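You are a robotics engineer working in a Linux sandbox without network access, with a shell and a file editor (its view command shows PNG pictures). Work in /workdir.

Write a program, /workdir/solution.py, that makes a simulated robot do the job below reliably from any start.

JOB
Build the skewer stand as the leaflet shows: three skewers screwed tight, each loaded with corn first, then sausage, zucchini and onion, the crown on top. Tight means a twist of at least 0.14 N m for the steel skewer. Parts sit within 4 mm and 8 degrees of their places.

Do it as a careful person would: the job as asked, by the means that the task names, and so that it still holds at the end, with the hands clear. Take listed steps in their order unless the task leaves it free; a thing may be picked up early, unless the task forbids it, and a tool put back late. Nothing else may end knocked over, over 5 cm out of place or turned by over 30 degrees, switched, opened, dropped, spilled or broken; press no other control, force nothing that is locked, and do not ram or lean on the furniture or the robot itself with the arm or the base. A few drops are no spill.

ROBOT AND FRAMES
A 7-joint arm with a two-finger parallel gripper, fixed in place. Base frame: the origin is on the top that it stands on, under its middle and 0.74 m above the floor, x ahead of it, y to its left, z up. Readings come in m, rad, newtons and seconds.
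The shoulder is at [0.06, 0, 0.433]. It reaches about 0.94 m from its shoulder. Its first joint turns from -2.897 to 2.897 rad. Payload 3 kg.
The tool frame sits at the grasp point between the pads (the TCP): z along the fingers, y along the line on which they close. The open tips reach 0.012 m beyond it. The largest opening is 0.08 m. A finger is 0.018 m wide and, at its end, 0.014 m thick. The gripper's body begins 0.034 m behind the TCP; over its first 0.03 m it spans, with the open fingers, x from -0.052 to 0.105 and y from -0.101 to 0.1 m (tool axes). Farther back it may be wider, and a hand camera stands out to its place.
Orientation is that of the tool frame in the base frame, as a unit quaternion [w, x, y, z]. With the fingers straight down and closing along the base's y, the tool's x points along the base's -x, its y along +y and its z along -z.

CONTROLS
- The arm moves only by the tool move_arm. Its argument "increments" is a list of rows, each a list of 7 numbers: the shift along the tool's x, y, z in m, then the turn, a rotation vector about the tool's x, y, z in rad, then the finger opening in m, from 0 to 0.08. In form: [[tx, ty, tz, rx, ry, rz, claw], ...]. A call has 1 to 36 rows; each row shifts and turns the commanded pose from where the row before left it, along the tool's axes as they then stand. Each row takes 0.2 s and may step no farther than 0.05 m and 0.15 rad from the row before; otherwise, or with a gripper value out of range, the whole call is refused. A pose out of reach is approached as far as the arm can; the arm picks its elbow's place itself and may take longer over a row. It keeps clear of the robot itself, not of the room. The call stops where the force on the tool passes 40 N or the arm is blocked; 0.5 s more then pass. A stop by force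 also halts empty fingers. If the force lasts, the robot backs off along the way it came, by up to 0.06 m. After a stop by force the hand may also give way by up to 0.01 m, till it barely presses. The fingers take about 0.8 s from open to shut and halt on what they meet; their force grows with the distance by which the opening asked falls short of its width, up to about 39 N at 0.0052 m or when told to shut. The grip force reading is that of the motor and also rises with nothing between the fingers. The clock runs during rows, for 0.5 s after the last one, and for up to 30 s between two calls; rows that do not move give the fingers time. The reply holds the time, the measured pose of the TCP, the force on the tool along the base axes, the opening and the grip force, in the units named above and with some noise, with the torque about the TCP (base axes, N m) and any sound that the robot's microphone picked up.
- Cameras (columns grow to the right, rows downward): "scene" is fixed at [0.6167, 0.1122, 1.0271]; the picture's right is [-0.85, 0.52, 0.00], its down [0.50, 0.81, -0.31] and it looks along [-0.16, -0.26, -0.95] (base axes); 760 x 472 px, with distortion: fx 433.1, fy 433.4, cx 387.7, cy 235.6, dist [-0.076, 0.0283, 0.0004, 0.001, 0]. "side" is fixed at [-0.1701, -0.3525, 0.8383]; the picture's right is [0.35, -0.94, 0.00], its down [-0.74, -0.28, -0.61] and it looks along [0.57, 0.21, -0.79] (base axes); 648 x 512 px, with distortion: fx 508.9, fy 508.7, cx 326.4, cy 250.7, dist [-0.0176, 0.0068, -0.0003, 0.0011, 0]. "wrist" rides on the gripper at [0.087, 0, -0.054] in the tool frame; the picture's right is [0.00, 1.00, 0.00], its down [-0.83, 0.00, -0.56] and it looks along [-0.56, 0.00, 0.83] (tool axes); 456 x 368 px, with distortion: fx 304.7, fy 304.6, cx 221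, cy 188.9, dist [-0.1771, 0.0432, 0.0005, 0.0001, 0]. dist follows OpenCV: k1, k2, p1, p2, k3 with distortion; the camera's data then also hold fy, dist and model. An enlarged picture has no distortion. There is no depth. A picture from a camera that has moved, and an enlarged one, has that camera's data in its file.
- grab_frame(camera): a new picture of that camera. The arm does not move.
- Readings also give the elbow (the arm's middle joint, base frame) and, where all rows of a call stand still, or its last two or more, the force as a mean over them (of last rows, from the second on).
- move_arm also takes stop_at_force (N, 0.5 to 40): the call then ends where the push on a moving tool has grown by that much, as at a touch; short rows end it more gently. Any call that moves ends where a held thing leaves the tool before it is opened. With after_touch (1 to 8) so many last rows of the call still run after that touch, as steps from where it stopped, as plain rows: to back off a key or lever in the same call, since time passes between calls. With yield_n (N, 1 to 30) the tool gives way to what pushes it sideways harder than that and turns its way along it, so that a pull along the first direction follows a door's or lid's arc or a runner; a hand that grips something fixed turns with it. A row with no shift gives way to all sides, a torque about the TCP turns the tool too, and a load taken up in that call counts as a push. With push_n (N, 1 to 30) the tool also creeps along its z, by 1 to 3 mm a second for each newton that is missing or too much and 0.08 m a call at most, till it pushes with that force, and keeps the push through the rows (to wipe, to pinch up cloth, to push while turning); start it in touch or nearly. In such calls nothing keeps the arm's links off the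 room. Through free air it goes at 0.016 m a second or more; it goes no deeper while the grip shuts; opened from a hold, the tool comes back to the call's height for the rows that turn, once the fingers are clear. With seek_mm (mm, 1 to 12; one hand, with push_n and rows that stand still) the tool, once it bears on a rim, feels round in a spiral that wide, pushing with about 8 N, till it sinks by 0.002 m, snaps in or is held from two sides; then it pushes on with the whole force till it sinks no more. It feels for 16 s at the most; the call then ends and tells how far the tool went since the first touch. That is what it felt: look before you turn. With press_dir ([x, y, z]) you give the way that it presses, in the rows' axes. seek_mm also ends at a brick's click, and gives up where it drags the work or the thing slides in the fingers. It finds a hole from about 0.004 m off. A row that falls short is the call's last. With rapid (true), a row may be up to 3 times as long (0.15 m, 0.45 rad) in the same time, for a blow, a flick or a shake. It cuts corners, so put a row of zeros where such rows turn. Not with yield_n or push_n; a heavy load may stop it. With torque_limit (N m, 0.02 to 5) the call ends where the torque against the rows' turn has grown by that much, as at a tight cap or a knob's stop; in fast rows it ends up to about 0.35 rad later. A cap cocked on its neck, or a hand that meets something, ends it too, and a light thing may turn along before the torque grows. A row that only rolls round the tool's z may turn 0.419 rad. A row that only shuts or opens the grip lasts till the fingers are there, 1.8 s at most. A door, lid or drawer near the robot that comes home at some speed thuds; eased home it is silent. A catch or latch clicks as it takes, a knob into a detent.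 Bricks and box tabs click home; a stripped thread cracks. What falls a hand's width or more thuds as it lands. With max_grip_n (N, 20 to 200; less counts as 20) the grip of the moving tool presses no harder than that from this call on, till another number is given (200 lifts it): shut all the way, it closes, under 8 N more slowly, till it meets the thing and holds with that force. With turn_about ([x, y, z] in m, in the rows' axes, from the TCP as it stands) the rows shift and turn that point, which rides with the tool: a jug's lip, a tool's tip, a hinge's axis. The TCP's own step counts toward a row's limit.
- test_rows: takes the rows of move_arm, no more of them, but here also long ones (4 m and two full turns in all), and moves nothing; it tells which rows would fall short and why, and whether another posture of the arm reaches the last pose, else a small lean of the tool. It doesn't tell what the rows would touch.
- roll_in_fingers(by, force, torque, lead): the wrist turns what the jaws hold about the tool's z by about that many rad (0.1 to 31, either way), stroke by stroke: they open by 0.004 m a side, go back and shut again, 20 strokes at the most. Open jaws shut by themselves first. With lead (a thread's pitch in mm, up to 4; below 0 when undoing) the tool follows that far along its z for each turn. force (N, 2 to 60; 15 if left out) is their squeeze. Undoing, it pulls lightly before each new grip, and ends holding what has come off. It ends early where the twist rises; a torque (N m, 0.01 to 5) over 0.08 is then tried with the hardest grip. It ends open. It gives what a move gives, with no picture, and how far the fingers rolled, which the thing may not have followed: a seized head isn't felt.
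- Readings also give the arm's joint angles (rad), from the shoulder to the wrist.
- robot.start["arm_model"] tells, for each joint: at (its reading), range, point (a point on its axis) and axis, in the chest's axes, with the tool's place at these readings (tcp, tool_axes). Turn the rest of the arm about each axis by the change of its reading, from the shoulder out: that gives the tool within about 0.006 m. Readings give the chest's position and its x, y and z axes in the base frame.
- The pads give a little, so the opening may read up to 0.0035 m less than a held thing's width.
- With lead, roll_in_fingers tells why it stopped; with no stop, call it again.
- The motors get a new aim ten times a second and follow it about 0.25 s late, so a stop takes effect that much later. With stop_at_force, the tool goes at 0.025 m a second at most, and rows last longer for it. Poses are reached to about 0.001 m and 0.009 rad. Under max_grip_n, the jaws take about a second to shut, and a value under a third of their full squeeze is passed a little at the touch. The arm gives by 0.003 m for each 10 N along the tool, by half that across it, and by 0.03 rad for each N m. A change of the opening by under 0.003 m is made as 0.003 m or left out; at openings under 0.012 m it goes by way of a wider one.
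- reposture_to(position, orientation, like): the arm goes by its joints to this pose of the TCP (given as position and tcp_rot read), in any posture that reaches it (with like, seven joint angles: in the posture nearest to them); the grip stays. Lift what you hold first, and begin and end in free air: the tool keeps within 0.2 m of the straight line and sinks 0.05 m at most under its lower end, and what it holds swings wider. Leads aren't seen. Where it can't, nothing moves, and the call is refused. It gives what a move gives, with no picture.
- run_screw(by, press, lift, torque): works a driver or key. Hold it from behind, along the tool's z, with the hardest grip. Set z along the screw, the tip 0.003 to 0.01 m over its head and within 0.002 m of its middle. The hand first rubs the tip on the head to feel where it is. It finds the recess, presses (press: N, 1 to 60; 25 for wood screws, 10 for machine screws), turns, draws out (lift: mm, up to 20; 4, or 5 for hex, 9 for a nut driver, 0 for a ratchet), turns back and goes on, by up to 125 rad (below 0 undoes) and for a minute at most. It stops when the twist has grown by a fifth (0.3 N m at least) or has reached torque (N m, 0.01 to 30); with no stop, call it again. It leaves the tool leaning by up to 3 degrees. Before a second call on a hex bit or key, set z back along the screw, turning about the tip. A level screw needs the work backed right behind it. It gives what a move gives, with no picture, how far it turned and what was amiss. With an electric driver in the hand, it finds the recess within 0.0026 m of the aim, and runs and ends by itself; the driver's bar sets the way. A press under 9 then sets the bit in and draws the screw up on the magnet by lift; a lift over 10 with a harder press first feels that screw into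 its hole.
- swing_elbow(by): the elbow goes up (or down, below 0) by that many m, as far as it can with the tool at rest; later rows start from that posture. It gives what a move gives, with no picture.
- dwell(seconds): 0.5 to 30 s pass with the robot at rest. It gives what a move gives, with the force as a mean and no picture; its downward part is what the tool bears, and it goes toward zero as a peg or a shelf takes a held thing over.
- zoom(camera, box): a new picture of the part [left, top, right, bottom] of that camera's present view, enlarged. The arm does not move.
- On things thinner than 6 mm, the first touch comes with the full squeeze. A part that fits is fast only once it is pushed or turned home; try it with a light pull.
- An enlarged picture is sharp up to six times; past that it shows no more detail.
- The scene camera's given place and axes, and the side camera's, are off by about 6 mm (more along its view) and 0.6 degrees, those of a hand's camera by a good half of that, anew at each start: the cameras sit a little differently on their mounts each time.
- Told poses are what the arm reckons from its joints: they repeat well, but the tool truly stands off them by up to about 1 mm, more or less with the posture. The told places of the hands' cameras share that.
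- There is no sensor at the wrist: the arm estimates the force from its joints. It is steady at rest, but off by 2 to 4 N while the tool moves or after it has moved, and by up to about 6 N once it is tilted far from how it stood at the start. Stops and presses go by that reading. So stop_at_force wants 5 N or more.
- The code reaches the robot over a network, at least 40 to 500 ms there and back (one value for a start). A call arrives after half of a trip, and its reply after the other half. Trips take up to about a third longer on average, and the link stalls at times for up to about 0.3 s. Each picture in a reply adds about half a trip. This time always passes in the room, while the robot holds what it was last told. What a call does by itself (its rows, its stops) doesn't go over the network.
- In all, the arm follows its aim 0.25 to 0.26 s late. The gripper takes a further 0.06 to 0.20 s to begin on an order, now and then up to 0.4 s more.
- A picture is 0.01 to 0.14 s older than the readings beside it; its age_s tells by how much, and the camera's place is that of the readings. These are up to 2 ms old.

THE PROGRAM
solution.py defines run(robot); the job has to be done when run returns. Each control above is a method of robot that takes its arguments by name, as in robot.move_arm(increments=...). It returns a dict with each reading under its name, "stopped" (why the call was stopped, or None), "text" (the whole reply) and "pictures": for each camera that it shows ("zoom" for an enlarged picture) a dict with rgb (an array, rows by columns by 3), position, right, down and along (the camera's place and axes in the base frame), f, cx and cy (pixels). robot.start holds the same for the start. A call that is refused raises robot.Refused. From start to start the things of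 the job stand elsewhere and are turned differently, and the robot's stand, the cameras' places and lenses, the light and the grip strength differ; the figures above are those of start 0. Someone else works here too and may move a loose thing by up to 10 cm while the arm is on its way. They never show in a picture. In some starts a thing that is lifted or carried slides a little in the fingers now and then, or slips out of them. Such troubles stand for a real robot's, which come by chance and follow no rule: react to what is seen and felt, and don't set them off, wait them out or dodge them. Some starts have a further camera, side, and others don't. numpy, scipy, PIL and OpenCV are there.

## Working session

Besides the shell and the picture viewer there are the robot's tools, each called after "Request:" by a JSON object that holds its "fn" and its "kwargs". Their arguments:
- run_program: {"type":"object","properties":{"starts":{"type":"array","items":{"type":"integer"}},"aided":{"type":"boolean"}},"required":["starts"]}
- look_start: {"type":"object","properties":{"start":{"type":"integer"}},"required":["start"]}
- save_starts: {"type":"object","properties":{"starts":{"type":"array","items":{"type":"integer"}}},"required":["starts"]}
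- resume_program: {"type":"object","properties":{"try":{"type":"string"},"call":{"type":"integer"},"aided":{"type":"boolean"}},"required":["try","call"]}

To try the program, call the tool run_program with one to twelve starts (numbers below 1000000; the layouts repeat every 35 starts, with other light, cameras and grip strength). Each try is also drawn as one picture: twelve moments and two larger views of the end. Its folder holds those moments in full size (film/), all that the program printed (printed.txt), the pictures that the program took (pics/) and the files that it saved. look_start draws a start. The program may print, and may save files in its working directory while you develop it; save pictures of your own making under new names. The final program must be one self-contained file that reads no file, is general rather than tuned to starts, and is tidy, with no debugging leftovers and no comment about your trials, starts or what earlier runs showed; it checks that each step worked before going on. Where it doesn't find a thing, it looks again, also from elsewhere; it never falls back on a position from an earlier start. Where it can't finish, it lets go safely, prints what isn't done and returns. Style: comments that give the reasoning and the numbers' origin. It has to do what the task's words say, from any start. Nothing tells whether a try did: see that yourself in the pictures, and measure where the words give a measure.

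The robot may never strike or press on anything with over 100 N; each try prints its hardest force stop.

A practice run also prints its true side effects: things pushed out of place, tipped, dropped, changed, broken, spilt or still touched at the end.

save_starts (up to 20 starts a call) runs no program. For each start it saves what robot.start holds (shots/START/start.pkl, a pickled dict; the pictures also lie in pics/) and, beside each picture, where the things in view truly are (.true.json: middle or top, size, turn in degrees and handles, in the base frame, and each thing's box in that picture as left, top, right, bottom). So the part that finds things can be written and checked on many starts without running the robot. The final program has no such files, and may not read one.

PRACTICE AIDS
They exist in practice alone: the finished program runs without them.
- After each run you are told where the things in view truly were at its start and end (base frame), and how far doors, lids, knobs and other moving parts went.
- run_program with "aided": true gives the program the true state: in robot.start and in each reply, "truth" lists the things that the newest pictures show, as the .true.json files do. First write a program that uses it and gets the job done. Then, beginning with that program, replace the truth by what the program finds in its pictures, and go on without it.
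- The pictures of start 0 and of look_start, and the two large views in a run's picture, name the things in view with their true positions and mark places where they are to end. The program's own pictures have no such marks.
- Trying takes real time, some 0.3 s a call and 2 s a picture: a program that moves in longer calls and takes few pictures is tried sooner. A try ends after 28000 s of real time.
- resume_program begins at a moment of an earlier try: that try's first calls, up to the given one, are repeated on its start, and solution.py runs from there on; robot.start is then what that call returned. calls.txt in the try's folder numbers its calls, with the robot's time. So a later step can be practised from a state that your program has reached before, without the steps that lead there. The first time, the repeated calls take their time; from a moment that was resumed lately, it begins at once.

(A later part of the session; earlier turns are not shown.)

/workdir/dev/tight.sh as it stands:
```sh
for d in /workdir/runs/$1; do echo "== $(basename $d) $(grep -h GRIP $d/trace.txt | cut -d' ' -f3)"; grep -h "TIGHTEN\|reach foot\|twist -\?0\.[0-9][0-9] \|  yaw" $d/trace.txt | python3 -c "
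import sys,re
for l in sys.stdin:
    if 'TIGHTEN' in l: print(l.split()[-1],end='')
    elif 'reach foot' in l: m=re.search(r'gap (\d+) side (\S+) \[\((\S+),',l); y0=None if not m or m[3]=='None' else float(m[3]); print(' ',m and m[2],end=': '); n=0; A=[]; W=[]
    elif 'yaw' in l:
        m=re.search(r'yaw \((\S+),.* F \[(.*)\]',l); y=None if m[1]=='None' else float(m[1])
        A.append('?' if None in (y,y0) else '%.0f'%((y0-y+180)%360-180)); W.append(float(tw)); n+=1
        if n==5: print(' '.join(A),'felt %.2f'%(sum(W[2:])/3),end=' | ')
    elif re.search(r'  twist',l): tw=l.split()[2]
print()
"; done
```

Request:
{"fn": "run_program", "kwargs": {"starts": [33,34,35,36,37,38,39,42,43,45,46,50], "aided": true}}

```text
start 33: the program ran to its end; ended at 1230 s after 666 calls; force stops 0; side effects: none; picture: runs/046_start33/film.png
truly, at the start (base frame, m): skewer pan middle [0.402, 0.098, 0.013], turned -134.0 degrees; corn wheel middle [0.267, 0.224, 0.014], turned -118.0 degrees; sausage slice middle [0.469, 0.478, 0.013], turned 110.0 degrees; zucchini slice middle [0.644, 0.314, 0.02], turned 137.0 degrees; onion slice middle [0.814, 0.203, 0.012], turned 64.0 degrees; corn wheel middle [0.433, 0.323, 0.02], turned -173.0 degrees; sausage slice middle [0.361, 0.407, 0.013], turned 126.0 degrees; zucchini slice middle [0.562, 0.189, 0.02], turned -90.0 degrees; onion slice middle [0.654, 0.443, 0.012], turned 13.0 degrees; corn wheel middle [0.61, 0.109, 0.023], turned 73.0 degrees; sausage slice middle [0.468, -0.028, 0.013], turned -38.0 degrees; zucchini slice middle [0.584, 0.365, 0.02], turned -48.0 degrees; onion slice middle [0.711, 0.218, 0.021], turned 77.0 degrees; skewer crown middle [0.268, -0.008, 0.017], turned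 -134.0 degrees; steel skewer middle [0.394, -0.088, 0.078], turned -124.0 degrees; steel skewer middle [0.351, -0.121, 0.078], turned -149.0 degrees
truly, at the end (base frame, m): skewer pan middle [0.403, 0.102, 0.013], turned -135.0 degrees; corn wheel middle [0.44, 0.065, 0.046], turned -133.0 degrees; sausage slice middle [0.422, 0.135, 0.073], turned 138.0 degrees; zucchini slice middle [0.423, 0.135, 0.097], turned 165.0 degrees; onion slice middle [0.422, 0.135, 0.12], turned -41.0 degrees; corn wheel middle [0.37, 0.084, 0.046], turned 95.0 degrees; sausage slice middle [0.441, 0.065, 0.073], turned -116.0 degrees; zucchini slice middle [0.37, 0.084, 0.097], turned -113.0 degrees; onion slice middle [0.44, 0.065, 0.12], turned 124.0 degrees; corn wheel middle [0.422, 0.135, 0.046], turned 81.0 degrees; sausage slice middle [0.37, 0.084, 0.073], turned -1.0 degrees; zucchini slice middle [0.44, 0.065, 0.097], turned 87.0 degrees; onion slice middle [0.37, 0.084, 0.12], turned -21.0 degrees; skewer crown middle [0.418, 0.087, 0.149], turned -135.0 degrees; steel skewer middle [0.422, 0.135, 0.092], turned -13.0 degrees; steel skewer middle [0.44, 0.064, 0.092], turned -60.0 degrees
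Try 1 to put corn on skewer 1 failed: the corn does not look as it should
The stand is built.

start 34: the program ran to its end; ended at 1139 s after 585 calls; force stops 0; side effects: none; picture: runs/046_start34/film.png
truly, at the start (base frame, m): skewer pan middle [0.339, 0.11, 0.013], turned 38.0 degrees; corn wheel middle [0.656, 0.227, 0.023], turned 112.0 degrees; sausage slice middle [0.796, 0.223, 0.013], turned -42.0 degrees; zucchini slice middle [0.59, 0.405, 0.011], turned -140.0 degrees; onion slice middle [0.703, 0.152, 0.019], turned -85.0 degrees; corn wheel middle [0.51, 0.289, 0.023], turned -122.0 degrees; sausage slice middle [0.458, -0.042, 0.013], turned 154.0 degrees; zucchini slice middle [0.421, 0.252, 0.02], turned -155.0 degrees; onion slice middle [0.502, 0.059, 0.012], turned -21.0 degrees; corn wheel middle [0.359, 0.397, 0.014], turned -17.0 degrees; sausage slice middle [0.703, 0.315, 0.013], turned 92.0 degrees; zucchini slice middle [0.51, 0.493, 0.011], turned 89.0 degrees; onion slice middle [0.534, 0.207, 0.021], turned 177.0 degrees; skewer crown middle [0.24, -0.031, 0.017], turned -138.0 degrees; steel skewer middle [0.381, -0.089, 0.078], turned -153.0 degrees; steel skewer middle [0.327, -0.132, 0.078], turned -111.0 degrees
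truly, at the end (base frame, m): skewer pan middle [0.34, 0.108, 0.013], turned 38.0 degrees; corn wheel middle [0.374, 0.122, 0.046], turned 165.0 degrees; sausage slice middle [0.374, 0.122, 0.073], turned 93.0 degrees; zucchini slice middle [0.374, 0.123, 0.097], turned 6.0 degrees; onion slice middle [0.374, 0.123, 0.12], turned 164.0 degrees; corn wheel middle [0.307, 0.15, 0.046], turned -166.0 degrees; sausage slice middle [0.317, 0.078, 0.073], turned 72.0 degrees; zucchini slice middle [0.317, 0.078, 0.097], turned 122.0 degrees; onion slice middle [0.317, 0.078, 0.12], turned 16.0 degrees; corn wheel middle [0.317, 0.077, 0.046], turned -54.0 degrees; sausage slice middle [0.307, 0.15, 0.073], turned -124.0 degrees; zucchini slice middle [0.307, 0.15, 0.097], turned -89.0 degrees; onion slice middle [0.307, 0.15, 0.12], turned -104.0 degrees; skewer crown middle [0.343, 0.118, 0.149], turned -82.0 degrees; steel skewer middle [0.374, 0.123, 0.092], turned -24.0 degrees; steel skewer middle [0.307, 0.15, 0.092], turned 47.0 degrees
The stand is built.

start 35: the program ran to its end; ended at 1336 s after 685 calls; force stops 0; side effects: none; picture: runs/046_start35/film.png
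truly, at the start (base frame, m): skewer pan middle [0.311, -0.214, 0.013], turned -178.0 degrees; corn wheel middle [0.707, -0.281, 0.014], turned -23.0 degrees; sausage slice middle [0.471, -0.276, 0.022], turned 126.0 degrees; zucchini slice middle [0.465, -0.035, 0.011], turned 60.0 degrees; onion slice middle [0.632, -0.387, 0.019], turned -56.0 degrees; corn wheel middle [0.524, 0.043, 0.014], turned 74.0 degrees; sausage slice middle [0.675, -0.047, 0.013], turned -151.0 degrees; zucchini slice middle [0.236, -0.06, 0.011], turned 119.0 degrees; onion slice middle [0.615, -0.163, 0.021], turned 67.0 degrees; corn wheel middle [0.481, -0.198, 0.023], turned 106.0 degrees; sausage slice middle [0.385, -0.068, 0.013], turned 84.0 degrees; zucchini slice middle [0.325, -0.352, 0.011], turned 179.0 degrees; onion slice middle [0.573, -0.042, 0.012], turned -84.0 degrees; skewer crown middle [0.102, -0.22, 0.017], turned 171.0 degrees; steel skewer middle [0.259, -0.351, 0.078], turned -152.0 degrees; steel skewer middle [0.13, -0.308, 0.078], turned -179.0 degrees
truly, at the end (base frame, m): skewer pan middle [0.31, -0.217, 0.013], turned -178.0 degrees; corn wheel middle [0.345, -0.206, 0.046], turned 65.0 degrees; zucchini slice middle [0.312, -0.27, 0.097], turned 92.0 degrees; onion slice middle [0.346, -0.206, 0.12], turned -3.0 degrees; corn wheel middle [0.274, -0.209, 0.046], turned 53.0 degrees; sausage slice middle [0.347, -0.206, 0.073], turned 119.0 degrees; zucchini slice middle [0.273, -0.208, 0.097], turned 69.0 degrees; onion slice middle [0.312, -0.271, 0.12], turned 103.0 degrees; corn wheel middle [0.312, -0.271, 0.046], turned 101.0 degrees; sausage slice middle [0.273, -0.208, 0.073], turned 11.0 degrees; zucchini slice middle [0.346, -0.207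, 0.097], turned -142.0 degrees; onion slice middle [0.273, -0.209, 0.12], turned -81.0 degrees; skewer crown middle [0.31, -0.239, 0.149], turned -178.0 degrees; steel skewer middle [0.346, -0.206, 0.092], turned -37.0 degrees; steel skewer middle [0.273, -0.209, 0.092], turned -96.0 degrees; steel skewer middle [0.312, -0.27, 0.092], turned -91.0 degrees
Skewer 1 was turned till the pads slipped, but felt like 0.12 N m only.
Try 1 to put corn on skewer 3 failed: the corn does not look as it should
Try 2 to put corn on skewer 3 failed: the corn is not where it was
Try 1 to put onion on skewer 2 failed: stopped in row 8: the held thing left the tool; the commanded pose is now the measured one
The stand is built.

start 36: the program ran to its end; ended at 1007 s after 620 calls; force stops 0; side effects: none; picture: runs/046_start36/film.png
truly, at the start (base frame, m): skewer pan middle [0.214, -0.361, 0.013], turned -178.0 degrees; corn wheel middle [0.604, -0.125, 0.014], turned -86.0 degrees; sausage slice middle [0.362, -0.224, 0.022], turned 36.0 degrees; zucchini slice middle [0.623, -0.416, 0.011], turned 179.0 degrees; onion slice middle [0.49, -0.135, 0.012], turned -133.0 degrees; corn wheel middle [0.282, -0.208, 0.014], turned 39.0 degrees; sausage slice middle [0.561, -0.463, 0.022], turned 44.0 degrees; zucchini slice middle [0.512, -0.229, 0.02], turned 60.0 degrees; onion slice middle [0.578, -0.3, 0.017], turned -179.0 degrees; corn wheel middle [0.324, -0.085, 0.014], turned -58.0 degrees; sausage slice middle [0.537, -0.542, 0.013], turned 153.0 degrees; zucchini slice middle [0.461, -0.432, 0.02], turned 85.0 degrees; onion slice middle [0.475, -0.304, 0.021], turned 154.0 degrees; skewer crown middle [-0.011, -0.311, 0.017], turned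 -168.0 degrees; steel skewer middle [0.068, -0.425, 0.078], turned 163.0 degrees; steel skewer middle [0.006, -0.417, 0.078], turned 158.0 degrees
truly, at the end (base frame, m): skewer pan middle [0.212, -0.361, 0.013], turned -178.0 degrees; corn wheel middle [0.247, -0.35, 0.046], turned 141.0 degrees; sausage slice middle [0.175, -0.353, 0.073], turned 113.0 degrees; zucchini slice middle [0.248, -0.349, 0.097], turned -141.0 degrees; onion slice middle [0.175, -0.353, 0.12], turned -170.0 degrees; corn wheel middle [0.214, -0.415, 0.046], turned 101.0 degrees; sausage slice middle [0.215, -0.415, 0.073], turned 103.0 degrees; zucchini slice middle [0.175, -0.353, 0.097], turned 100.0 degrees; onion slice middle [0.248, -0.35, 0.12], turned -162.0 degrees; corn wheel middle [0.175, -0.353, 0.046], turned -32.0 degrees; sausage slice middle [0.249, -0.349, 0.073], turned 48.0 degrees; zucchini slice middle [0.214, -0.415, 0.097], turned -133.0 degrees; onion slice middle [0.214, -0.414, 0.12], turned -85.0 degrees; skewer crown middle [0.212, -0.383, 0.149], turned -177.0 degrees; steel skewer middle [0.214, -0.414, 0.092], turned -52.0 degrees; steel skewer middle [0.175, -0.353, 0.092], turned 48.0 degrees
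Try 1 to put the crown on failed: the crown has slid in the fingers
The stand is built.

start 37: the program ran to its end; ended at 1122 s after 607 calls; force stops 0; side effects: none; picture: runs/046_start37/film.png
truly, at the start (base frame, m): skewer pan middle [0.42, 0.047, 0.013], turned -135.0 degrees; corn wheel middle [0.63, 0.393, 0.014], turned -60.0 degrees; sausage slice middle [0.826, 0.053, 0.013], turned -176.0 degrees; zucchini slice middle [0.599, 0.282, 0.02], turned 29.0 degrees; onion slice middle [0.678, 0.197, 0.021], turned -118.0 degrees; corn wheel middle [0.607, 0.064, 0.023], turned 179.0 degrees; sausage slice middle [0.293, 0.243, 0.013], turned 33.0 degrees; zucchini slice middle [0.526, 0.435, 0.011], turned 20.0 degrees; onion slice middle [0.541, 0.237, 0.021], turned 38.0 degrees; corn wheel middle [0.286, 0.005, 0.014], turned 133.0 degrees; sausage slice middle [0.47, -0.088, 0.013], turned -176.0 degrees; zucchini slice middle [0.548, 0.142, 0.02], turned 17.0 degrees; onion slice middle [0.733, 0.285, 0.012], turned -179.0 degrees; skewer crown middle [0.327, -0.081, 0.017], turned -123.0 degrees; steel skewer middle [0.409, -0.12, 0.078], turned -120.0 degrees; steel skewer middle [0.35, -0.183, 0.078], turned -138.0 degrees
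truly, at the end (base frame, m): skewer pan middle [0.418, 0.05, 0.013], turned -134.0 degrees; corn wheel middle [0.436, 0.083, 0.046], turned 52.0 degrees; zucchini slice middle [0.456, 0.012, 0.097], turned 148.0 degrees; onion slice middle [0.457, 0.013, 0.12], turned 2.0 degrees; corn wheel middle [0.457, 0.012, 0.046], turned -31.0 degrees; zucchini slice middle [0.437, 0.082, 0.097], turned -69.0 degrees; onion slice middle [0.387, 0.031, 0.12], turned 48.0 degrees; corn wheel middle [0.386, 0.031, 0.046], turned 171.0 degrees; sausage slice middle [0.456, 0.012, 0.073], turned -166.0 degrees; zucchini slice middle [0.385, 0.031, 0.097], turned -19.0 degrees; onion slice middle [0.437, 0.083, 0.12], turned -41.0 degrees; skewer crown middle [0.43, 0.053, 0.149], turned -15.0 degrees; steel skewer middle [0.437, 0.083, 0.092], turned -7.0 degrees; steel skewer middle [0.386, 0.031, 0.092], turned -57.0 degrees; steel skewer middle [0.456, 0.013, 0.092], turned -22.0 degrees; leaflet middle [0.618, -0.151, 0.133], turned -135.0 degrees
Try 1 to put onion on skewer 3 failed: stopped in row 4: the held thing left the tool; the commanded pose is now the measured one
The stand is built.

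start 38: the program ran to its end; ended at 1258 s after 571 calls; force stops 0; side effects: none; picture: runs/046_start38/film.png
truly, at the start (base frame, m): skewer pan middle [0.28, -0.313, 0.013], turned 180.0 degrees; corn wheel middle [0.591, -0.26, 0.023], turned -168.0 degrees; sausage slice middle [0.471, -0.379, 0.022], turned 180.0 degrees; zucchini slice middle [0.673, -0.431, 0.011], turned -149.0 degrees; onion slice middle [0.587, -0.433, 0.021], turned 38.0 degrees; corn wheel middle [0.286, -0.161, 0.014], turned 100.0 degrees; sausage slice middle [0.609, -0.574, 0.013], turned -57.0 degrees; zucchini slice middle [0.553, -0.339, 0.02], turned 68.0 degrees; onion slice middle [0.418, -0.219, 0.021], turned 123.0 degrees; corn wheel middle [0.368, -0.044, 0.014], turned 117.0 degrees; sausage slice middle [0.681, -0.305, 0.013], turned -16.0 degrees; zucchini slice middle [0.657, -0.161, 0.011], turned -7.0 degrees; onion slice middle [0.254, -0.452, 0.012], turned -110.0 degrees; skewer crown middle [0.075, -0.235, 0.017], turned 180.0 degrees; steel skewer middle [0.114, -0.416, 0.078], turned -167.0 degrees; steel skewer middle [0.074, -0.466, 0.078], turned 169.0 degrees
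truly, at the end (base frame, m): skewer pan middle [0.278, -0.312, 0.013], turned 179.0 degrees; corn wheel middle [0.315, -0.304, 0.046], turned 49.0 degrees; zucchini slice middle [0.314, -0.302, 0.097], turned -45.0 degrees; onion slice middle [0.315, -0.303, 0.12], turned -20.0 degrees; corn wheel middle [0.243, -0.302, 0.046], turned 145.0 degrees; zucchini slice middle [0.242, -0.302, 0.097], turned 106.0 degrees; onion slice middle [0.242, -0.301, 0.12], turned 107.0 degrees; corn wheel middle [0.278, -0.365, 0.046], turned -125.0 degrees; sausage slice middle [0.242, -0.302, 0.073], turned 67.0 degrees; zucchini slice middle [0.277, -0.365, 0.097], turned 84.0 degrees; onion slice middle [0.278, -0.366, 0.12], turned -109.0 degrees; skewer crown middle [0.278, -0.333, 0.149], turned 179.0 degrees; steel skewer middle [0.277, -0.365, 0.092], turned 41.0 degrees; steel skewer middle [0.315, -0.303, 0.092], turned -35.0 degrees; steel skewer middle [0.242, -0.302, 0.092], turned -92.0 degrees; leaflet middle [0.28, -0.594, 0.133], turned 180.0 degrees
Try 1 to put sausage on skewer 1 failed: the sausage does not look as it should
Try 1 to put sausage on skewer 3 failed: the sausage is not where it was
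The stand is built.

start 39: the program ran to its end; ended at 1267 s after 608 calls; force stops 0; side effects: none; picture: runs/046_start39/film.png
truly, at the start (base frame, m): skewer pan middle [0.338, -0.161, 0.013], turned -175.0 degrees; corn wheel middle [0.637, -0.101, 0.023], turned 162.0 degrees; sausage slice middle [0.713, 0.029, 0.013], turned 1.0 degrees; zucchini slice middle [0.388, 0.113, 0.011], turned -152.0 degrees; onion slice middle [0.632, -0.18, 0.021], turned -58.0 degrees; corn wheel middle [0.66, 0.093, 0.014], turned 164.0 degrees; sausage slice middle [0.393, -0.309, 0.013], turned -150.0 degrees; zucchini slice middle [0.674, -0.423, 0.011], turned 129.0 degrees; onion slice middle [0.725, -0.293, 0.012], turned 150.0 degrees; corn wheel middle [0.591, -0.369, 0.014], turned 54.0 degrees; sausage slice middle [0.722, -0.147, 0.013], turned -32.0 degrees; zucchini slice middle [0.328, 0.02, 0.011], turned -71.0 degrees; onion slice middle [0.614, -0.277, 0.021], turned 96.0 degrees; skewer crown middle [0.174, -0.194, 0.017], turned 172.0 degrees; steel skewer middle [0.26, -0.306, 0.078], turned -151.0 degrees; steel skewer middle [0.191, -0.279, 0.078], turned -165.0 degrees
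truly, at the end (base frame, m): skewer pan middle [0.337, -0.159, 0.013], turned -176.0 degrees; corn wheel middle [0.301, -0.153, 0.046], turned -171.0 degrees; sausage slice middle [0.341, -0.213, 0.073], turned 94.0 degrees; zucchini slice middle [0.341, -0.212, 0.097], turned 167.0 degrees; onion slice middle [0.3, -0.152, 0.12], turned -25.0 degrees; corn wheel middle [0.341, -0.213, 0.046], turned -80.0 degrees; sausage slice middle [0.3, -0.152, 0.073], turned -104.0 degrees; zucchini slice middle [0.373, -0.148, 0.097], turned 111.0 degrees; onion slice middle [0.373, -0.146, 0.12], turned -87.0 degrees; corn wheel middle [0.373, -0.147, 0.046], turned 50.0 degrees; sausage slice middle [0.372, -0.146, 0.073], turned 70.0 degrees; zucchini slice middle [0.3, -0.152, 0.097], turned -141.0 degrees; onion slice middle [0.341, -0.212, 0.12], turned -157.0 degrees; skewer crown middle [0.339, -0.182, 0.149], turned -176.0 degrees; steel skewer middle [0.373, -0.147, 0.092], turned -4.0 degrees; steel skewer middle [0.341, -0.212, 0.092], turned -93.0 degrees
The stand is built.

start 42: the program ran to its end; ended at 1080 s after 560 calls; force stops 0; side effects: none; picture: runs/046_start42/film.png
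truly, at the start (base frame, m): skewer pan middle [0.312, -0.311, 0.013], turned -176.0 degrees; corn wheel middle [0.71, -0.324, 0.014], turned 106.0 degrees; sausage slice middle [0.548, -0.409, 0.022], turned 176.0 degrees; zucchini slice middle [0.578, -0.225, 0.02], turned 131.0 degrees; onion slice middle [0.48, -0.308, 0.021], turned 100.0 degrees; corn wheel middle [0.668, -0.093, 0.014], turned 138.0 degrees; sausage slice middle [0.314, -0.452, 0.013], turned -112.0 degrees; zucchini slice middle [0.388, -0.127, 0.011], turned -93.0 degrees; onion slice middle [0.717, -0.45, 0.012], turned 117.0 degrees; corn wheel middle [0.506, -0.111, 0.014], turned -91.0 degrees; sausage slice middle [0.209, -0.448, 0.013], turned -98.0 degrees; zucchini slice middle [0.467, -0.393, 0.02], turned 113.0 degrees; onion slice middle [0.647, -0.533, 0.012], turned 161.0 degrees; skewer crown middle [0.119, -0.296, 0.017], turned 175.0 degrees; steel skewer middle [0.172, -0.394, 0.078], turned -176.0 degrees; steel skewer middle [0.104, -0.421, 0.078], turned -179.0 degrees
truly, at the end (base frame, m): skewer pan middle [0.31, -0.311, 0.013], turned -178.0 degrees; corn wheel middle [0.346, -0.301, 0.046], turned 48.0 degrees; sausage slice middle [0.346, -0.3, 0.073], turned 94.0 degrees; zucchini slice middle [0.312, -0.365, 0.097], turned -116.0 degrees; onion slice middle [0.273, -0.303, 0.12], turned 102.0 degrees; corn wheel middle [0.312, -0.366, 0.046], turned -99.0 degrees; sausage slice middle [0.311, -0.365, 0.073], turned -110.0 degrees; zucchini slice middle [0.273, -0.302, 0.097], turned -24.0 degrees; onion slice middle [0.346, -0.3, 0.12], turned 164.0 degrees; corn wheel middle [0.273, -0.303, 0.046], turned -89.0 degrees; sausage slice middle [0.273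, -0.303, 0.073], turned -22.0 degrees; zucchini slice middle [0.346, -0.3, 0.097], turned 145.0 degrees; onion slice middle [0.312, -0.365, 0.12], turned -63.0 degrees; skewer crown middle [0.31, -0.334, 0.149], turned -178.0 degrees; steel skewer middle [0.312, -0.365, 0.092], turned -92.0 degrees; steel skewer middle [0.346, -0.301, 0.092], turned -20.0 degrees
The stand is built.

start 43: the program ran to its end; ended at 1029 s after 571 calls; force stops 0; side effects: none; picture: runs/046_start43/film.png
truly, at the start (base frame, m): skewer pan middle [0.289, 0.331, 0.013], turned -92.0 degrees; corn wheel middle [0.281, 0.576, 0.023], turned -10.0 degrees; sausage slice middle [0.139, 0.598, 0.013], turned -38.0 degrees; zucchini slice middle [0.434, 0.728, 0.011], turned -8.0 degrees; onion slice middle [0.143, 0.684, 0.012], turned 34.0 degrees; corn wheel middle [0.313, 0.504, 0.023], turned -83.0 degrees; sausage slice middle [0.314, 0.733, 0.013], turned 137.0 degrees; zucchini slice middle [0.055, 0.601, 0.011], turned 6.0 degrees; onion slice middle [0.438, 0.601, 0.021], turned -59.0 degrees; corn wheel middle [0.086, 0.507, 0.014], turned 0.0 degrees; sausage slice middle [0.43, 0.329, 0.013], turned -61.0 degrees; zucchini slice middle [0.076, 0.389, 0.011], turned 105.0 degrees; onion slice middle [0.409, 0.472, 0.021], turned 126.0 degrees; skewer crown middle [0.229, 0.107, 0.017], turned -93.0 degrees; steel skewer middle [0.422, 0.182, 0.078], turned -107.0 degrees; steel skewer middle [0.354, 0.053, 0.078], turned -85.0 degrees
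truly, at the end (base frame, m): skewer pan middle [0.291, 0.333, 0.013], turned -94.0 degrees; corn wheel middle [0.284, 0.369, 0.046], turned 17.0 degrees; sausage slice middle [0.345, 0.329, 0.073], turned -78.0 degrees; zucchini slice middle [0.284, 0.37, 0.097], turned 109.0 degrees; onion slice middle [0.345, 0.329, 0.12], turned 150.0 degrees; corn wheel middle [0.344, 0.328, 0.046], turned -19.0 degrees; sausage slice middle [0.284, 0.369, 0.073], turned -135.0 degrees; zucchini slice middle [0.345, 0.329, 0.097], turned 130.0 degrees; onion slice middle [0.284, 0.369, 0.12], turned -115.0 degrees; corn wheel middle [0.28, 0.297, 0.046], turned -49.0 degrees; sausage slice middle [0.279, 0.297, 0.073], turned -26.0 degrees; zucchini slice middle [0.279, 0.296, 0.097], turned 20.0 degrees; onion slice middle [0.279, 0.296, 0.12], turned 145.0 degrees; skewer crown middle [0.313, 0.332, 0.149], turned -94.0 degrees; steel skewer middle [0.284, 0.37, 0.092], turned 47.0 degrees; steel skewer middle [0.279, 0.297, 0.092], turned 53.0 degrees
pull onion None
The stand is built.

start 45: the program ran to its end; ended at 1337 s after 738 calls; force stops 0; side effects: none; picture: runs/046_start45/film.png
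truly, at the start (base frame, m): skewer pan middle [0.344, -0.277, 0.013], turned -178.0 degrees; corn wheel middle [0.602, -0.073, 0.014], turned -136.0 degrees; sausage slice middle [0.376, -0.409, 0.013], turned -92.0 degrees; zucchini slice middle [0.705, -0.192, 0.011], turned 113.0 degrees; onion slice middle [0.669, -0.509, 0.012], turned 5.0 degrees; corn wheel middle [0.606, -0.152, 0.023], turned -95.0 degrees; sausage slice middle [0.621, -0.329, 0.022], turned 60.0 degrees; zucchini slice middle [0.72, -0.304, 0.011], turned 83.0 degrees; onion slice middle [0.494, -0.087, 0.012], turned 22.0 degrees; corn wheel middle [0.382, -0.097, 0.014], turned -57.0 degrees; sausage slice middle [0.605, -0.481, 0.013], turned -65.0 degrees; zucchini slice middle [0.597, -0.221, 0.02], turned -25.0 degrees; onion slice middle [0.529, -0.321, 0.021], turned -90.0 degrees; skewer crown middle [0.113, -0.178, 0.017], turned -156.0 degrees; steel skewer middle [0.202, -0.4, 0.078], turned -165.0 degrees; steel skewer middle [0.134, -0.356, 0.078], turned -152.0 degrees
truly, at the end (base frame, m): skewer pan middle [0.345, -0.277, 0.013], turned -180.0 degrees; corn wheel middle [0.345, -0.331, 0.046], turned 7.0 degrees; zucchini slice middle [0.346, -0.33, 0.097], turned -157.0 degrees; onion slice middle [0.382, -0.267, 0.12], turned 89.0 degrees; corn wheel middle [0.382, -0.267, 0.046], turned -65.0 degrees; sausage slice middle [0.346, -0.331, 0.073], turned 17.0 degrees; zucchini slice middle [0.382, -0.268, 0.097], turned -176.0 degrees; onion slice middle [0.309, -0.268, 0.12], turned -24.0 degrees; corn wheel middle [0.31, -0.268, 0.046], turned -42.0 degrees; zucchini slice middle [0.309, -0.268, 0.097], turned -67.0 degrees; onion slice middle [0.346, -0.331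, 0.12], turned 46.0 degrees; skewer crown middle [0.346, -0.299, 0.149], turned -179.0 degrees; steel skewer middle [0.382, -0.267, 0.092], turned -4.0 degrees; steel skewer middle [0.309, -0.268, 0.092], turned -19.0 degrees; steel skewer middle [0.346, -0.331, 0.092], turned -63.0 degrees; leaflet middle [0.33, -0.544, 0.133], turned 180.0 degrees
Skewer 1 was turned till the pads slipped, but felt like 0.09 N m only.
The stand is built.

start 46: the program ran to its end; ended at 1072 s after 678 calls; force stops 0; side effects: none; picture: runs/046_start46/film.png
truly, at the start (base frame, m): skewer pan middle [0.377, -0.297, 0.013], turned -176.0 degrees; corn wheel middle [0.748, -0.22, 0.014], turned 16.0 degrees; sausage slice middle [0.658, -0.517, 0.013], turned -176.0 degrees; zucchini slice middle [0.756, -0.293, 0.011], turned -93.0 degrees; onion slice middle [0.721, -0.384, 0.019], turned -2.0 degrees; corn wheel middle [0.52, -0.313, 0.023], turned -14.0 degrees; sausage slice middle [0.558, -0.092, 0.013], turned 5.0 degrees; zucchini slice middle [0.768, -0.133, 0.011], turned 49.0 degrees; onion slice middle [0.663, -0.244, 0.021], turned 106.0 degrees; corn wheel middle [0.608, -0.175, 0.023], turned -2.0 degrees; sausage slice middle [0.682, -0.083, 0.013], turned -56.0 degrees; zucchini slice middle [0.364, -0.113, 0.011], turned 59.0 degrees; onion slice middle [0.572, -0.242, 0.021], turned 7.0 degrees; skewer crown middle [0.153, -0.258, 0.017], turned 178.0 degrees; steel skewer middle [0.244, -0.341, 0.078], turned -156.0 degrees; steel skewer middle [0.24, -0.412, 0.078], turned -175.0 degrees
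truly, at the end (base frame, m): skewer pan middle [0.38, -0.3, 0.013], turned -176.0 degrees; corn wheel middle [0.415, -0.288, 0.046], turned -18.0 degrees; sausage slice middle [0.416, -0.288, 0.073], turned -180.0 degrees; zucchini slice middle [0.416, -0.288, 0.097], turned -164.0 degrees; onion slice middle [0.416, -0.288, 0.12], turned 33.0 degrees; corn wheel middle [0.342, -0.293, 0.046], turned -47.0 degrees; sausage slice middle [0.383, -0.353, 0.073], turned -23.0 degrees; zucchini slice middle [0.384, -0.354, 0.097], turned 143.0 degrees; onion slice middle [0.384, -0.354, 0.12], turned -137.0 degrees; corn wheel middle [0.384, -0.354, 0.046], turned -178.0 degrees; sausage slice middle [0.343, -0.292, 0.073], turned -53.0 degrees; zucchini slice middle [0.343, -0.292, 0.097], turned 130.0 degrees; onion slice middle [0.343, -0.293, 0.12], turned 18.0 degrees; skewer crown middle [0.381, -0.323, 0.149], turned -176.0 degrees; steel skewer middle [0.343, -0.293, 0.092], turned 58.0 degrees; steel skewer middle [0.416, -0.288, 0.092], turned -22.0 degrees
Try 1 to put sausage on skewer 1 failed: the sausage does not look as it should
Try 1 to put sausage on skewer 3 failed: there is no way to reach the sausage
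pull sausage [-0.0044  0.0598  0.    ]
The stand is built.

start 50: the program ran to its end; ended at 1250 s after 722 calls; force stops 0; side effects: none; picture: runs/046_start50/film.png
truly, at the start (base frame, m): skewer pan middle [0.349, -0.094, 0.013], turned -134.0 degrees; corn wheel middle [0.583, -0.057, 0.023], turned -138.0 degrees; sausage slice middle [0.37, 0.116, 0.019], turned -148.0 degrees; zucchini slice middle [0.8, -0.018, 0.011], turned 23.0 degrees; onion slice middle [0.675, 0.138, 0.012], turned -149.0 degrees; corn wheel middle [0.327, 0.255, 0.014], turned -4.0 degrees; sausage slice middle [0.52, -0.014, 0.022], turned 96.0 degrees; zucchini slice middle [0.532, -0.111, 0.02], turned -25.0 degrees; onion slice middle [0.48, -0.163, 0.012], turned -133.0 degrees; corn wheel middle [0.524, 0.172, 0.023], turned -6.0 degrees; sausage slice middle [0.276, 0.036, 0.013], turned 50.0 degrees; zucchini slice middle [0.574, 0.246, 0.011], turned 26.0 degrees; onion slice middle [0.728, -0.103, 0.012], turned 165.0 degrees; skewer crown middle [0.158, -0.248, 0.017], turned -129.0 degrees; steel skewer middle [0.389, -0.239, 0.078], turned -153.0 degrees; steel skewer middle [0.298, -0.33, 0.078], turned -157.0 degrees
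truly, at the end (base frame, m): skewer pan middle [0.35, -0.093, 0.013], turned -134.0 degrees; corn wheel middle [0.369, -0.061, 0.046], turned -78.0 degrees; sausage slice middle [0.389, -0.13, 0.073], turned -172.0 degrees; zucchini slice middle [0.369, -0.06, 0.097], turned 99.0 degrees; onion slice middle [0.389, -0.131, 0.12], turned -78.0 degrees; corn wheel middle [0.319, -0.113, 0.046], turned -21.0 degrees; zucchini slice middle [0.318, -0.113, 0.097], turned -98.0 degrees; onion slice middle [0.318, -0.112, 0.12], turned -140.0 degrees; corn wheel middle [0.389, -0.131, 0.046], turned -51.0 degrees; sausage slice middle [0.318, -0.113, 0.073], turned -16.0 degrees; zucchini slice middle [0.388, -0.131, 0.097], turned 78.0 degrees; onion slice middle [0.369, -0.061, 0.12], turned 148.0 degrees; skewer crown middle [0.362, -0.092, 0.149], turned -14.0 degrees; steel skewer middle [0.318, -0.113, 0.092], turned -88.0 degrees; steel skewer middle [0.389, -0.131, 0.092], turned -99.0 degrees; steel skewer middle [0.369, -0.061, 0.092], turned -24.0 degrees
Try 1 to put zucchini on skewer 2 failed: stopped in row 2: the arm was blocked (forearm on something outside); the commanded pose is now the measured one
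The stand is built.
```

```bash
cd /workdir; bash dev/tight.sh '046_*'; grep -B6 -A6 "blocked" runs/046_start50/trace.txt | cut -c1-170;  grep -B3 -A3 "crown has slid" runs/046_start36/trace.txt | cut -c1-170; grep -B4 -A3 "no way" runs/046_start46/trace.txt | cut -c1-170; grep -h "hardest" runs/046_*/*.txt | head
```

```text
== 046_start33 37.7
0  +1: ? ? ? ? ? felt 0.07 |   +1: ? ? ? ? ? felt 0.13 |   +1: ? ? ? ? ? felt 0.14 | 1  +1: 15 17 17 17 17 felt 0.31 | 2  +1: 10 20 20 20 20 felt 0.37 | 
== 046_start34 23.9
0  +1: ? ? ? ? ? felt 0.16 | 1  +1: 9 15 18 21 21 felt 0.22 | 2  +1: 10 22 22 22 22 felt 0.22 | 
== 046_start35 24.8
0  +1: 12 15 21 21 21 felt 0.13 |   +1: 0 0 0 0 0 felt 0.08 |   +1: 0 0 -1 -1 -1 felt 0.12 | 1  +1: ? ? ? ? ? felt 0.19 | 2  +1: 12 12 12 12 12 felt 0.14 | 
== 046_start36 30.5
0  +1: 15 21 21 21 21 felt 0.14 | 1  +1: 14 20 20 20 20 felt 0.32 | 2  +1: ? ? ? ? ? felt 0.25 | 
== 046_start37 30.5
0  +1: 12 14 13 13 14 felt 0.21 | 1  +1: ? ? ? ? ? felt 0.21 | 2  +1: 10 21 21 22 22 felt 0.26 | 
== 046_start38 28.9
0  +1: ? ? ? ? ? felt 0.31 | 1  +1: 10 20 19 19 19 felt 0.17 | 2  +1: 14 21 21 21 21 felt 0.38 | 
== 046_start39 28.4
0  +1: ? ? ? ? ? felt 0.27 | 1  +1: 11 13 13 14 16 felt 0.13 |   +1: 1 2 3 3 3 felt 0.19 | 2  +1: 15 20 22 22 22 felt 0.19 | 
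== 046_start42 32.6
0  +1: ? ? ? ? ? felt 0.24 | 1  +1: 12 22 22 22 22 felt 0.34 | 2  +1: 14 20 20 20 20 felt 0.31 | 
== 046_start43 45.1
0  +1: 14 15 15 15 15 felt 0.34 | 1  +1: ? ? ? ? ? felt 0.51 | 2  +1: 14 16 16 16 16 felt 0.22 | 
== 046_start45 20.3
0  +1: 6 7 7 9 9 felt 0.12 |   +1: 0 0 0 1 1 felt 0.12 |   +1: 0 0 0 0 1 felt 0.09 | 1  +1: ? ? ? ? ? felt 0.17 | 2  +1: 7 19 20 20 21 felt 0.12 |   +1: 0 0 0 0 -1 felt 0.15 | 
== 046_start46 23.7
0  +1: 12 23 23 23 23 felt 0.12 |   +1: 0 0 0 0 0 felt 0.20 | 1  +1: ? ? ? ? ? felt 0.15 | 2  +1: 13 16 17 24 24 felt 0.06 |   +1: 0 0 -1 0 0 felt 0.19 | 
== 046_start50 28.3
0  +1: 15 15 16 15 15 felt 0.22 | 1  +1: 7 14 16 17 18 felt 0.07 |   +1: 4 4 4 4 4 felt 0.18 | 2  +1: ? ? ? ? ? felt 0.13 |   +1: ? ? ? ? ? felt 0.15 | 
556/990   pan moved [ 0.6 -0.6] 0.09 deg
558/996   sink off [-0.1  0.3] -> [-0.1  0.7] z 0.1277
562/1000   in_place True looks 1 true-est [-0.6  0.3  0. ] tilt 0
562/1000 LOAD zucchini 1
567/1010   locate 2 zucchini True [0.574 0.246 0.   ] tilt 0 true-est [-0.3  0.   0. ] tilt 0
567/1010   plan gap 13 lean 0.30 r 0.57 twist 19 q3 0.09
568/1012   ! stopped in row 2: the arm was blocked (forearm on something outside) z 0.0344 F [-4.3, -1.1, 0.4]
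>> Try 1 to put zucchini on skewer 2 failed: stopped in row 2: the arm was blocked (forearm on something outside); the commanded pose is now the measured one
575/1024   elbow -0.22 -> -0.13 q3 -0.83 [0.1 0.  0.2]
578/1027   follow_pan [-0.2  1.3] 0.02 deg true-est [-0.6 -0.3  0. ] tilt 0
578/1027 LOAD zucchini 1
583/1036   locate 2 zucchini True [0.574 0.246 0.   ] tilt 0 true-est [-0.3 -0.  -0. ] tilt 0
583/1036   plan gap 20 lean 0.45 r 0.57 twist 34 q3 -0.31
590/1047   held o 0.0399 ref-est [-0.1  0.4 -0.4] now-ref [ 0.1  0.2 -0.1] 0.1 deg s0.77 true-est [-0.7 -0.6  0.4] tilt 0
560/919   locate 2 crown True [-0.014 -0.3    0.   ] tilt 0 true-est [ -4.8 -18.1   0. ] tilt 0
560/919   plan gap 30 lean 0.45 r 0.31 twist 146 q3 -0.25
567/928   held o 0.0226 ref-est [-0.2  0.  -0.4] now-ref [ 0.4 -0.   0.4] 0.4 deg s0.34 true-est [ -8.6 -16.4  -4.1] tilt 0
>> Try 1 to put the crown on failed: the crown has slid in the fingers
576/940   follow_pan [-0.3  0.2] -0.22 deg true-est [1.  0.3 0. ] tilt 0
576/940 SET_DOWN
580/951   ! stopped in row 19: touch z 0.0318 F [-0.2, 2.1, 1.2]
471/766   sink off [-0.1 -0.8] -> [ 0.1 -0.6] z 0.1293
475/769   in_place True looks 1 true-est [-0.9  0.3  0. ] tilt 0
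475/769 LOAD sausage 2
478/776   elbow 0.44 -> 0.28 q3 -0.32 [0.2 0.2 0.2]
>> Try 1 to put sausage on skewer 3 failed: there is no way to reach the sausage
487/789   follow_pan [ 0.2 -0.6] 0.16 deg true-est [-0.4  0.3  0. ] tilt 0
487/789 LOAD sausage 2
>> pull sausage [-0.0044  0.0598  0.    ]
```

```bash
cd /workdir && ls && wc -l src/*.py && ls runs | tail -20 && cp -r src src_046
```

```text
dev
pics
runs
shots
solution.py
src
src_022
src_027
src_035
start0
trace.txt
   90 src/a_base.py
  105 src/b_view.py
   85 src/c_room.py
  133 src/d_fit.py
  131 src/e_spot.py
   55 src/e_tshapes.py
  210 src/f_world.py
  143 src/g_arm.py
  343 src/h_plan.py
  256 src/i_scout.py
  180 src/j_hand.py
  169 src/k_job.py
 1900 total
043_start22
043_start27
043_start28
043_start30
043_start31
043_start32
044_start27
045_start27
046_start33
046_start34
046_start35
046_start36
046_start37
046_start38
046_start39
046_start42
046_start43
046_start45
046_start46
046_start50
```

```bash
cd /workdir && cat src/k_job.py
```

```text
# ---------------------------------------------------------------------------- the job

TRIES = 8  # for each part
LEAD = 0.001  # the thread's pitch
# A skewer is seated after three turns, and it follows the fingers to within 4 %. Much more
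# would do harm: a seated rod rolls between the pads and drags the pan along.
SPIN = 3.18 * TURN
TIGHT = 0.14  # N m, as the job asks


class Builder(Handler):
    """The leaflet's steps. Each can be begun again after a setback."""

    def __init__(self, robot):
        super().__init__(robot)
        self.to_spin = 0.0  # how far the newest skewer has yet to be turned by its rod

    def steps(self):
        steps = {"find the parts": self.survey}
        for index in range(3):
            steps[f"screw on skewer {index + 1}"] = partial(self.screw_on, index)
            steps[f"tighten skewer {index + 1}"] = partial(self.tighten, index)
        for kind, index in product(FOODS, range(3)):
            steps[f"put {kind} on skewer {index + 1}"] = partial(self.load, kind, index)
        return {**steps, "put the crown on": partial(self.load, "crown", 2)}

    def persist(self, name, step, recover):
        """Do a step, recovering and trying again after each setback; returns whether it is done."""
        for attempt in range(TRIES):
            try:
                if attempt:
                    recover()
                step()
                return True
            except (Setback, self.robot.Refused) as why:
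                print(f"Try {attempt + 1} to {name} failed: {why}")
        return False

    def fetch(self, kind, puts):
        """Take the part of this kind that is surest and, of equals, nearest to the robot."""
        self.unwind()
        self.search({kind: 1})
        parts = [part for part in self.layout.loose if part.kind == kind]
        if not parts:
            raise Setback(f"no {kind} is to be seen")
        self.take(min(parts, key=lambda part: apart(part.spot, SHOULDER) - 2 * part.belief + 0.3 * part.misses), puts)

    def turning(self, index, start, angle, step=0.13, lead=0.0):
        """Poses that turn the hand clockwise about a stud, sinking by lead for each turn."""
        stud = self.layout.stud(index)
        return [stud @ pose(-lead * part / TURN * UP, -part * UP) @ inverse(stud) @ start
                for part in np.linspace(0, angle, 2 + int(abs(angle) / step))[1:]]

    def set_on(self, index):
        """Set a skewer on its stud. Returns the plan for turning it, with the fingers still on its rod."""
        self.fetch("skewer", lambda held: self.layout.plan_strokes(index, held))
        plan = self.first_in_reach(self.layout.plan_strokes(index, self.held), "screw the skewer on")
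        down = plan._replace(path=np.array([shifted(plan.path[0], -0.004 * UP), plan.path[-1]]))
        self.lower_onto(down, (THREAD_START + STUD_TOP) / 2)
        self.held, self.to_spin = None, SPIN
        self.layout.stacks[index].append("skewer")
        return plan

    def reach_down(self, plans, what):
        """Put the open fingers round a skewer that is on its stud. Returns the plan for turning it."""
        plan = self.first_in_reach(plans, f"grip the skewer's {what}")
        self.arm.opening = plan.opening
        self.travel(plan.path[-1])
        self.way_out = plan.path
        self.move(plan.path[::-1], stop_at_force=TOUCH + 2)
        return plan

    def screw_on(self, index):
        """Spin a skewer down by its rod, stroke by stroke."""
        plan = self.reach_down(self.layout.plan_strokes(index), "rod") if self.layout.stacks[index] else self.set_on(index)
        start = self.arm.tool
        self.way_out = descents(start[None], HOVER - start[2, 3])[0]
        strokes = max(1, int(np.ceil(self.to_spin / plan.work)))
        angle = self.to_spin / strokes
        # Each stroke returns the way it went, so the fingers find the rod where they left
        # it. Only an upright hand turns quickly without straying.
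        step = 0.3 if tilt(start) > np.pi - 0.05 else 0.14
        there = [start, *self.turning(index, start, angle, step, LEAD)]
        there, back = there + there[-1:] * 2, there[::-1] + there[:1] * 2
        rows = self.arm.rows(there + back, start, [0.0] * len(there) + [plan.opening] * len(back))
        self.arm.opening = plan.opening
        for _ in range(strokes):
            if not self.arm.send(rows, rapid=True):
                raise Setback(self.arm.reading["stopped"])
            self.to_spin -= angle
        self.withdraw()

    def wrench(self, index, start, plan):
        """Grip a skewer's foot, turn it, let go and turn back. Returns the twist that was felt."""
        def torque():
            return self.arm.reading["wrist_torque"][2]

        self.arm.grip(0.0, max_grip_n=200)
        if abs(self.arm.reading["opening"] - 2 * FOOT_RADIUS) > 0.004:
            raise Setback("the skewer's foot is not between the fingers")
        before = torque()
        self.move(self.turning(index, start, plan.work, 0.03))
        loaded = torque()
        self.arm.grip(plan.opening)
        twist = loaded - (before + torque()) / 2
        self.move([start])
        return twist

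    def tighten(self, index):
        """The thin rod slips before it is tight, so the last 25 degrees are turned by the foot.

        There the pads slip at 0.2 to 0.3 N m, which the thread bears. Two strokes take up
        the turn and three more feel the twist. That reading wanders by 0.1 N m, so a low one
        is a reason to tighten again, but not to leave the stand unfinished.
        """
        twist = TIGHT
        for _ in range(3):
            if twist < TIGHT / 3:  # it hardly resists, so it may not be down yet
                self.to_spin = SPIN / 2
                self.screw_on(index)
            self.unwind()
            self.follow_pan()
            plan = self.reach_down(self.layout.plan_tighten(index), "foot")
            start = self.arm.tool
            twist = np.mean([self.wrench(index, start, plan) for _ in range(5)][2:])
            self.withdraw()
            self.follow_pan()
            if twist >= TIGHT:
                return
        print(f"Skewer {index + 1} was turned till the pads slipped, but felt like {twist:.2f} N m only.")

    def load(self, kind, index):
        layout, stack = self.layout, self.layout.stacks[index]
        if kind not in stack:
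            self.fetch(kind, lambda held: layout.plan_load(held, index, self.arm.tool))
            plan = self.first_in_reach(layout.plan_load(self.held, index, self.arm.tool), f"put the {kind} on")
            self.lower_onto(plan, TIPS - 0.008)
            self.let_go()
            stack.append(kind)
            self.withdraw()
        self.arm.grip(0.08)
        if not self.in_place(Part(kind, layout.home(kind, index))):
            # It may only be hidden. It has gone astray if there is a loose one too many.
            if self.search({kind: layout.missing(kind) + 1}):
                stack.remove(kind)
                raise Setback(f"the {kind} is not on the stand")
            print(f"The {kind} went on, but could not be seen in its place.")

    def stand_clear(self):
        """Leave the hand empty and high over the table."""
        self.get_free()
        if self.held:
            self.set_down()
        if self.layout:
            angle, _, _, twist, _, _ = polar(self.arm.tool)
            self.travel(from_polar([angle, 0.4, 0.4, twist, 0, 0]))


def run(robot):
    builder = Builder(robot)
    left = builder.steps()
    for name, step in list(left.items()):
        if not builder.persist(name, step, builder.recover):
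            break
        del left[name]
    builder.persist("take the hand away", builder.stand_clear, builder.get_free)
    print(f"Not done: {', '.join(left)}." if left else "The stand is built.")
```

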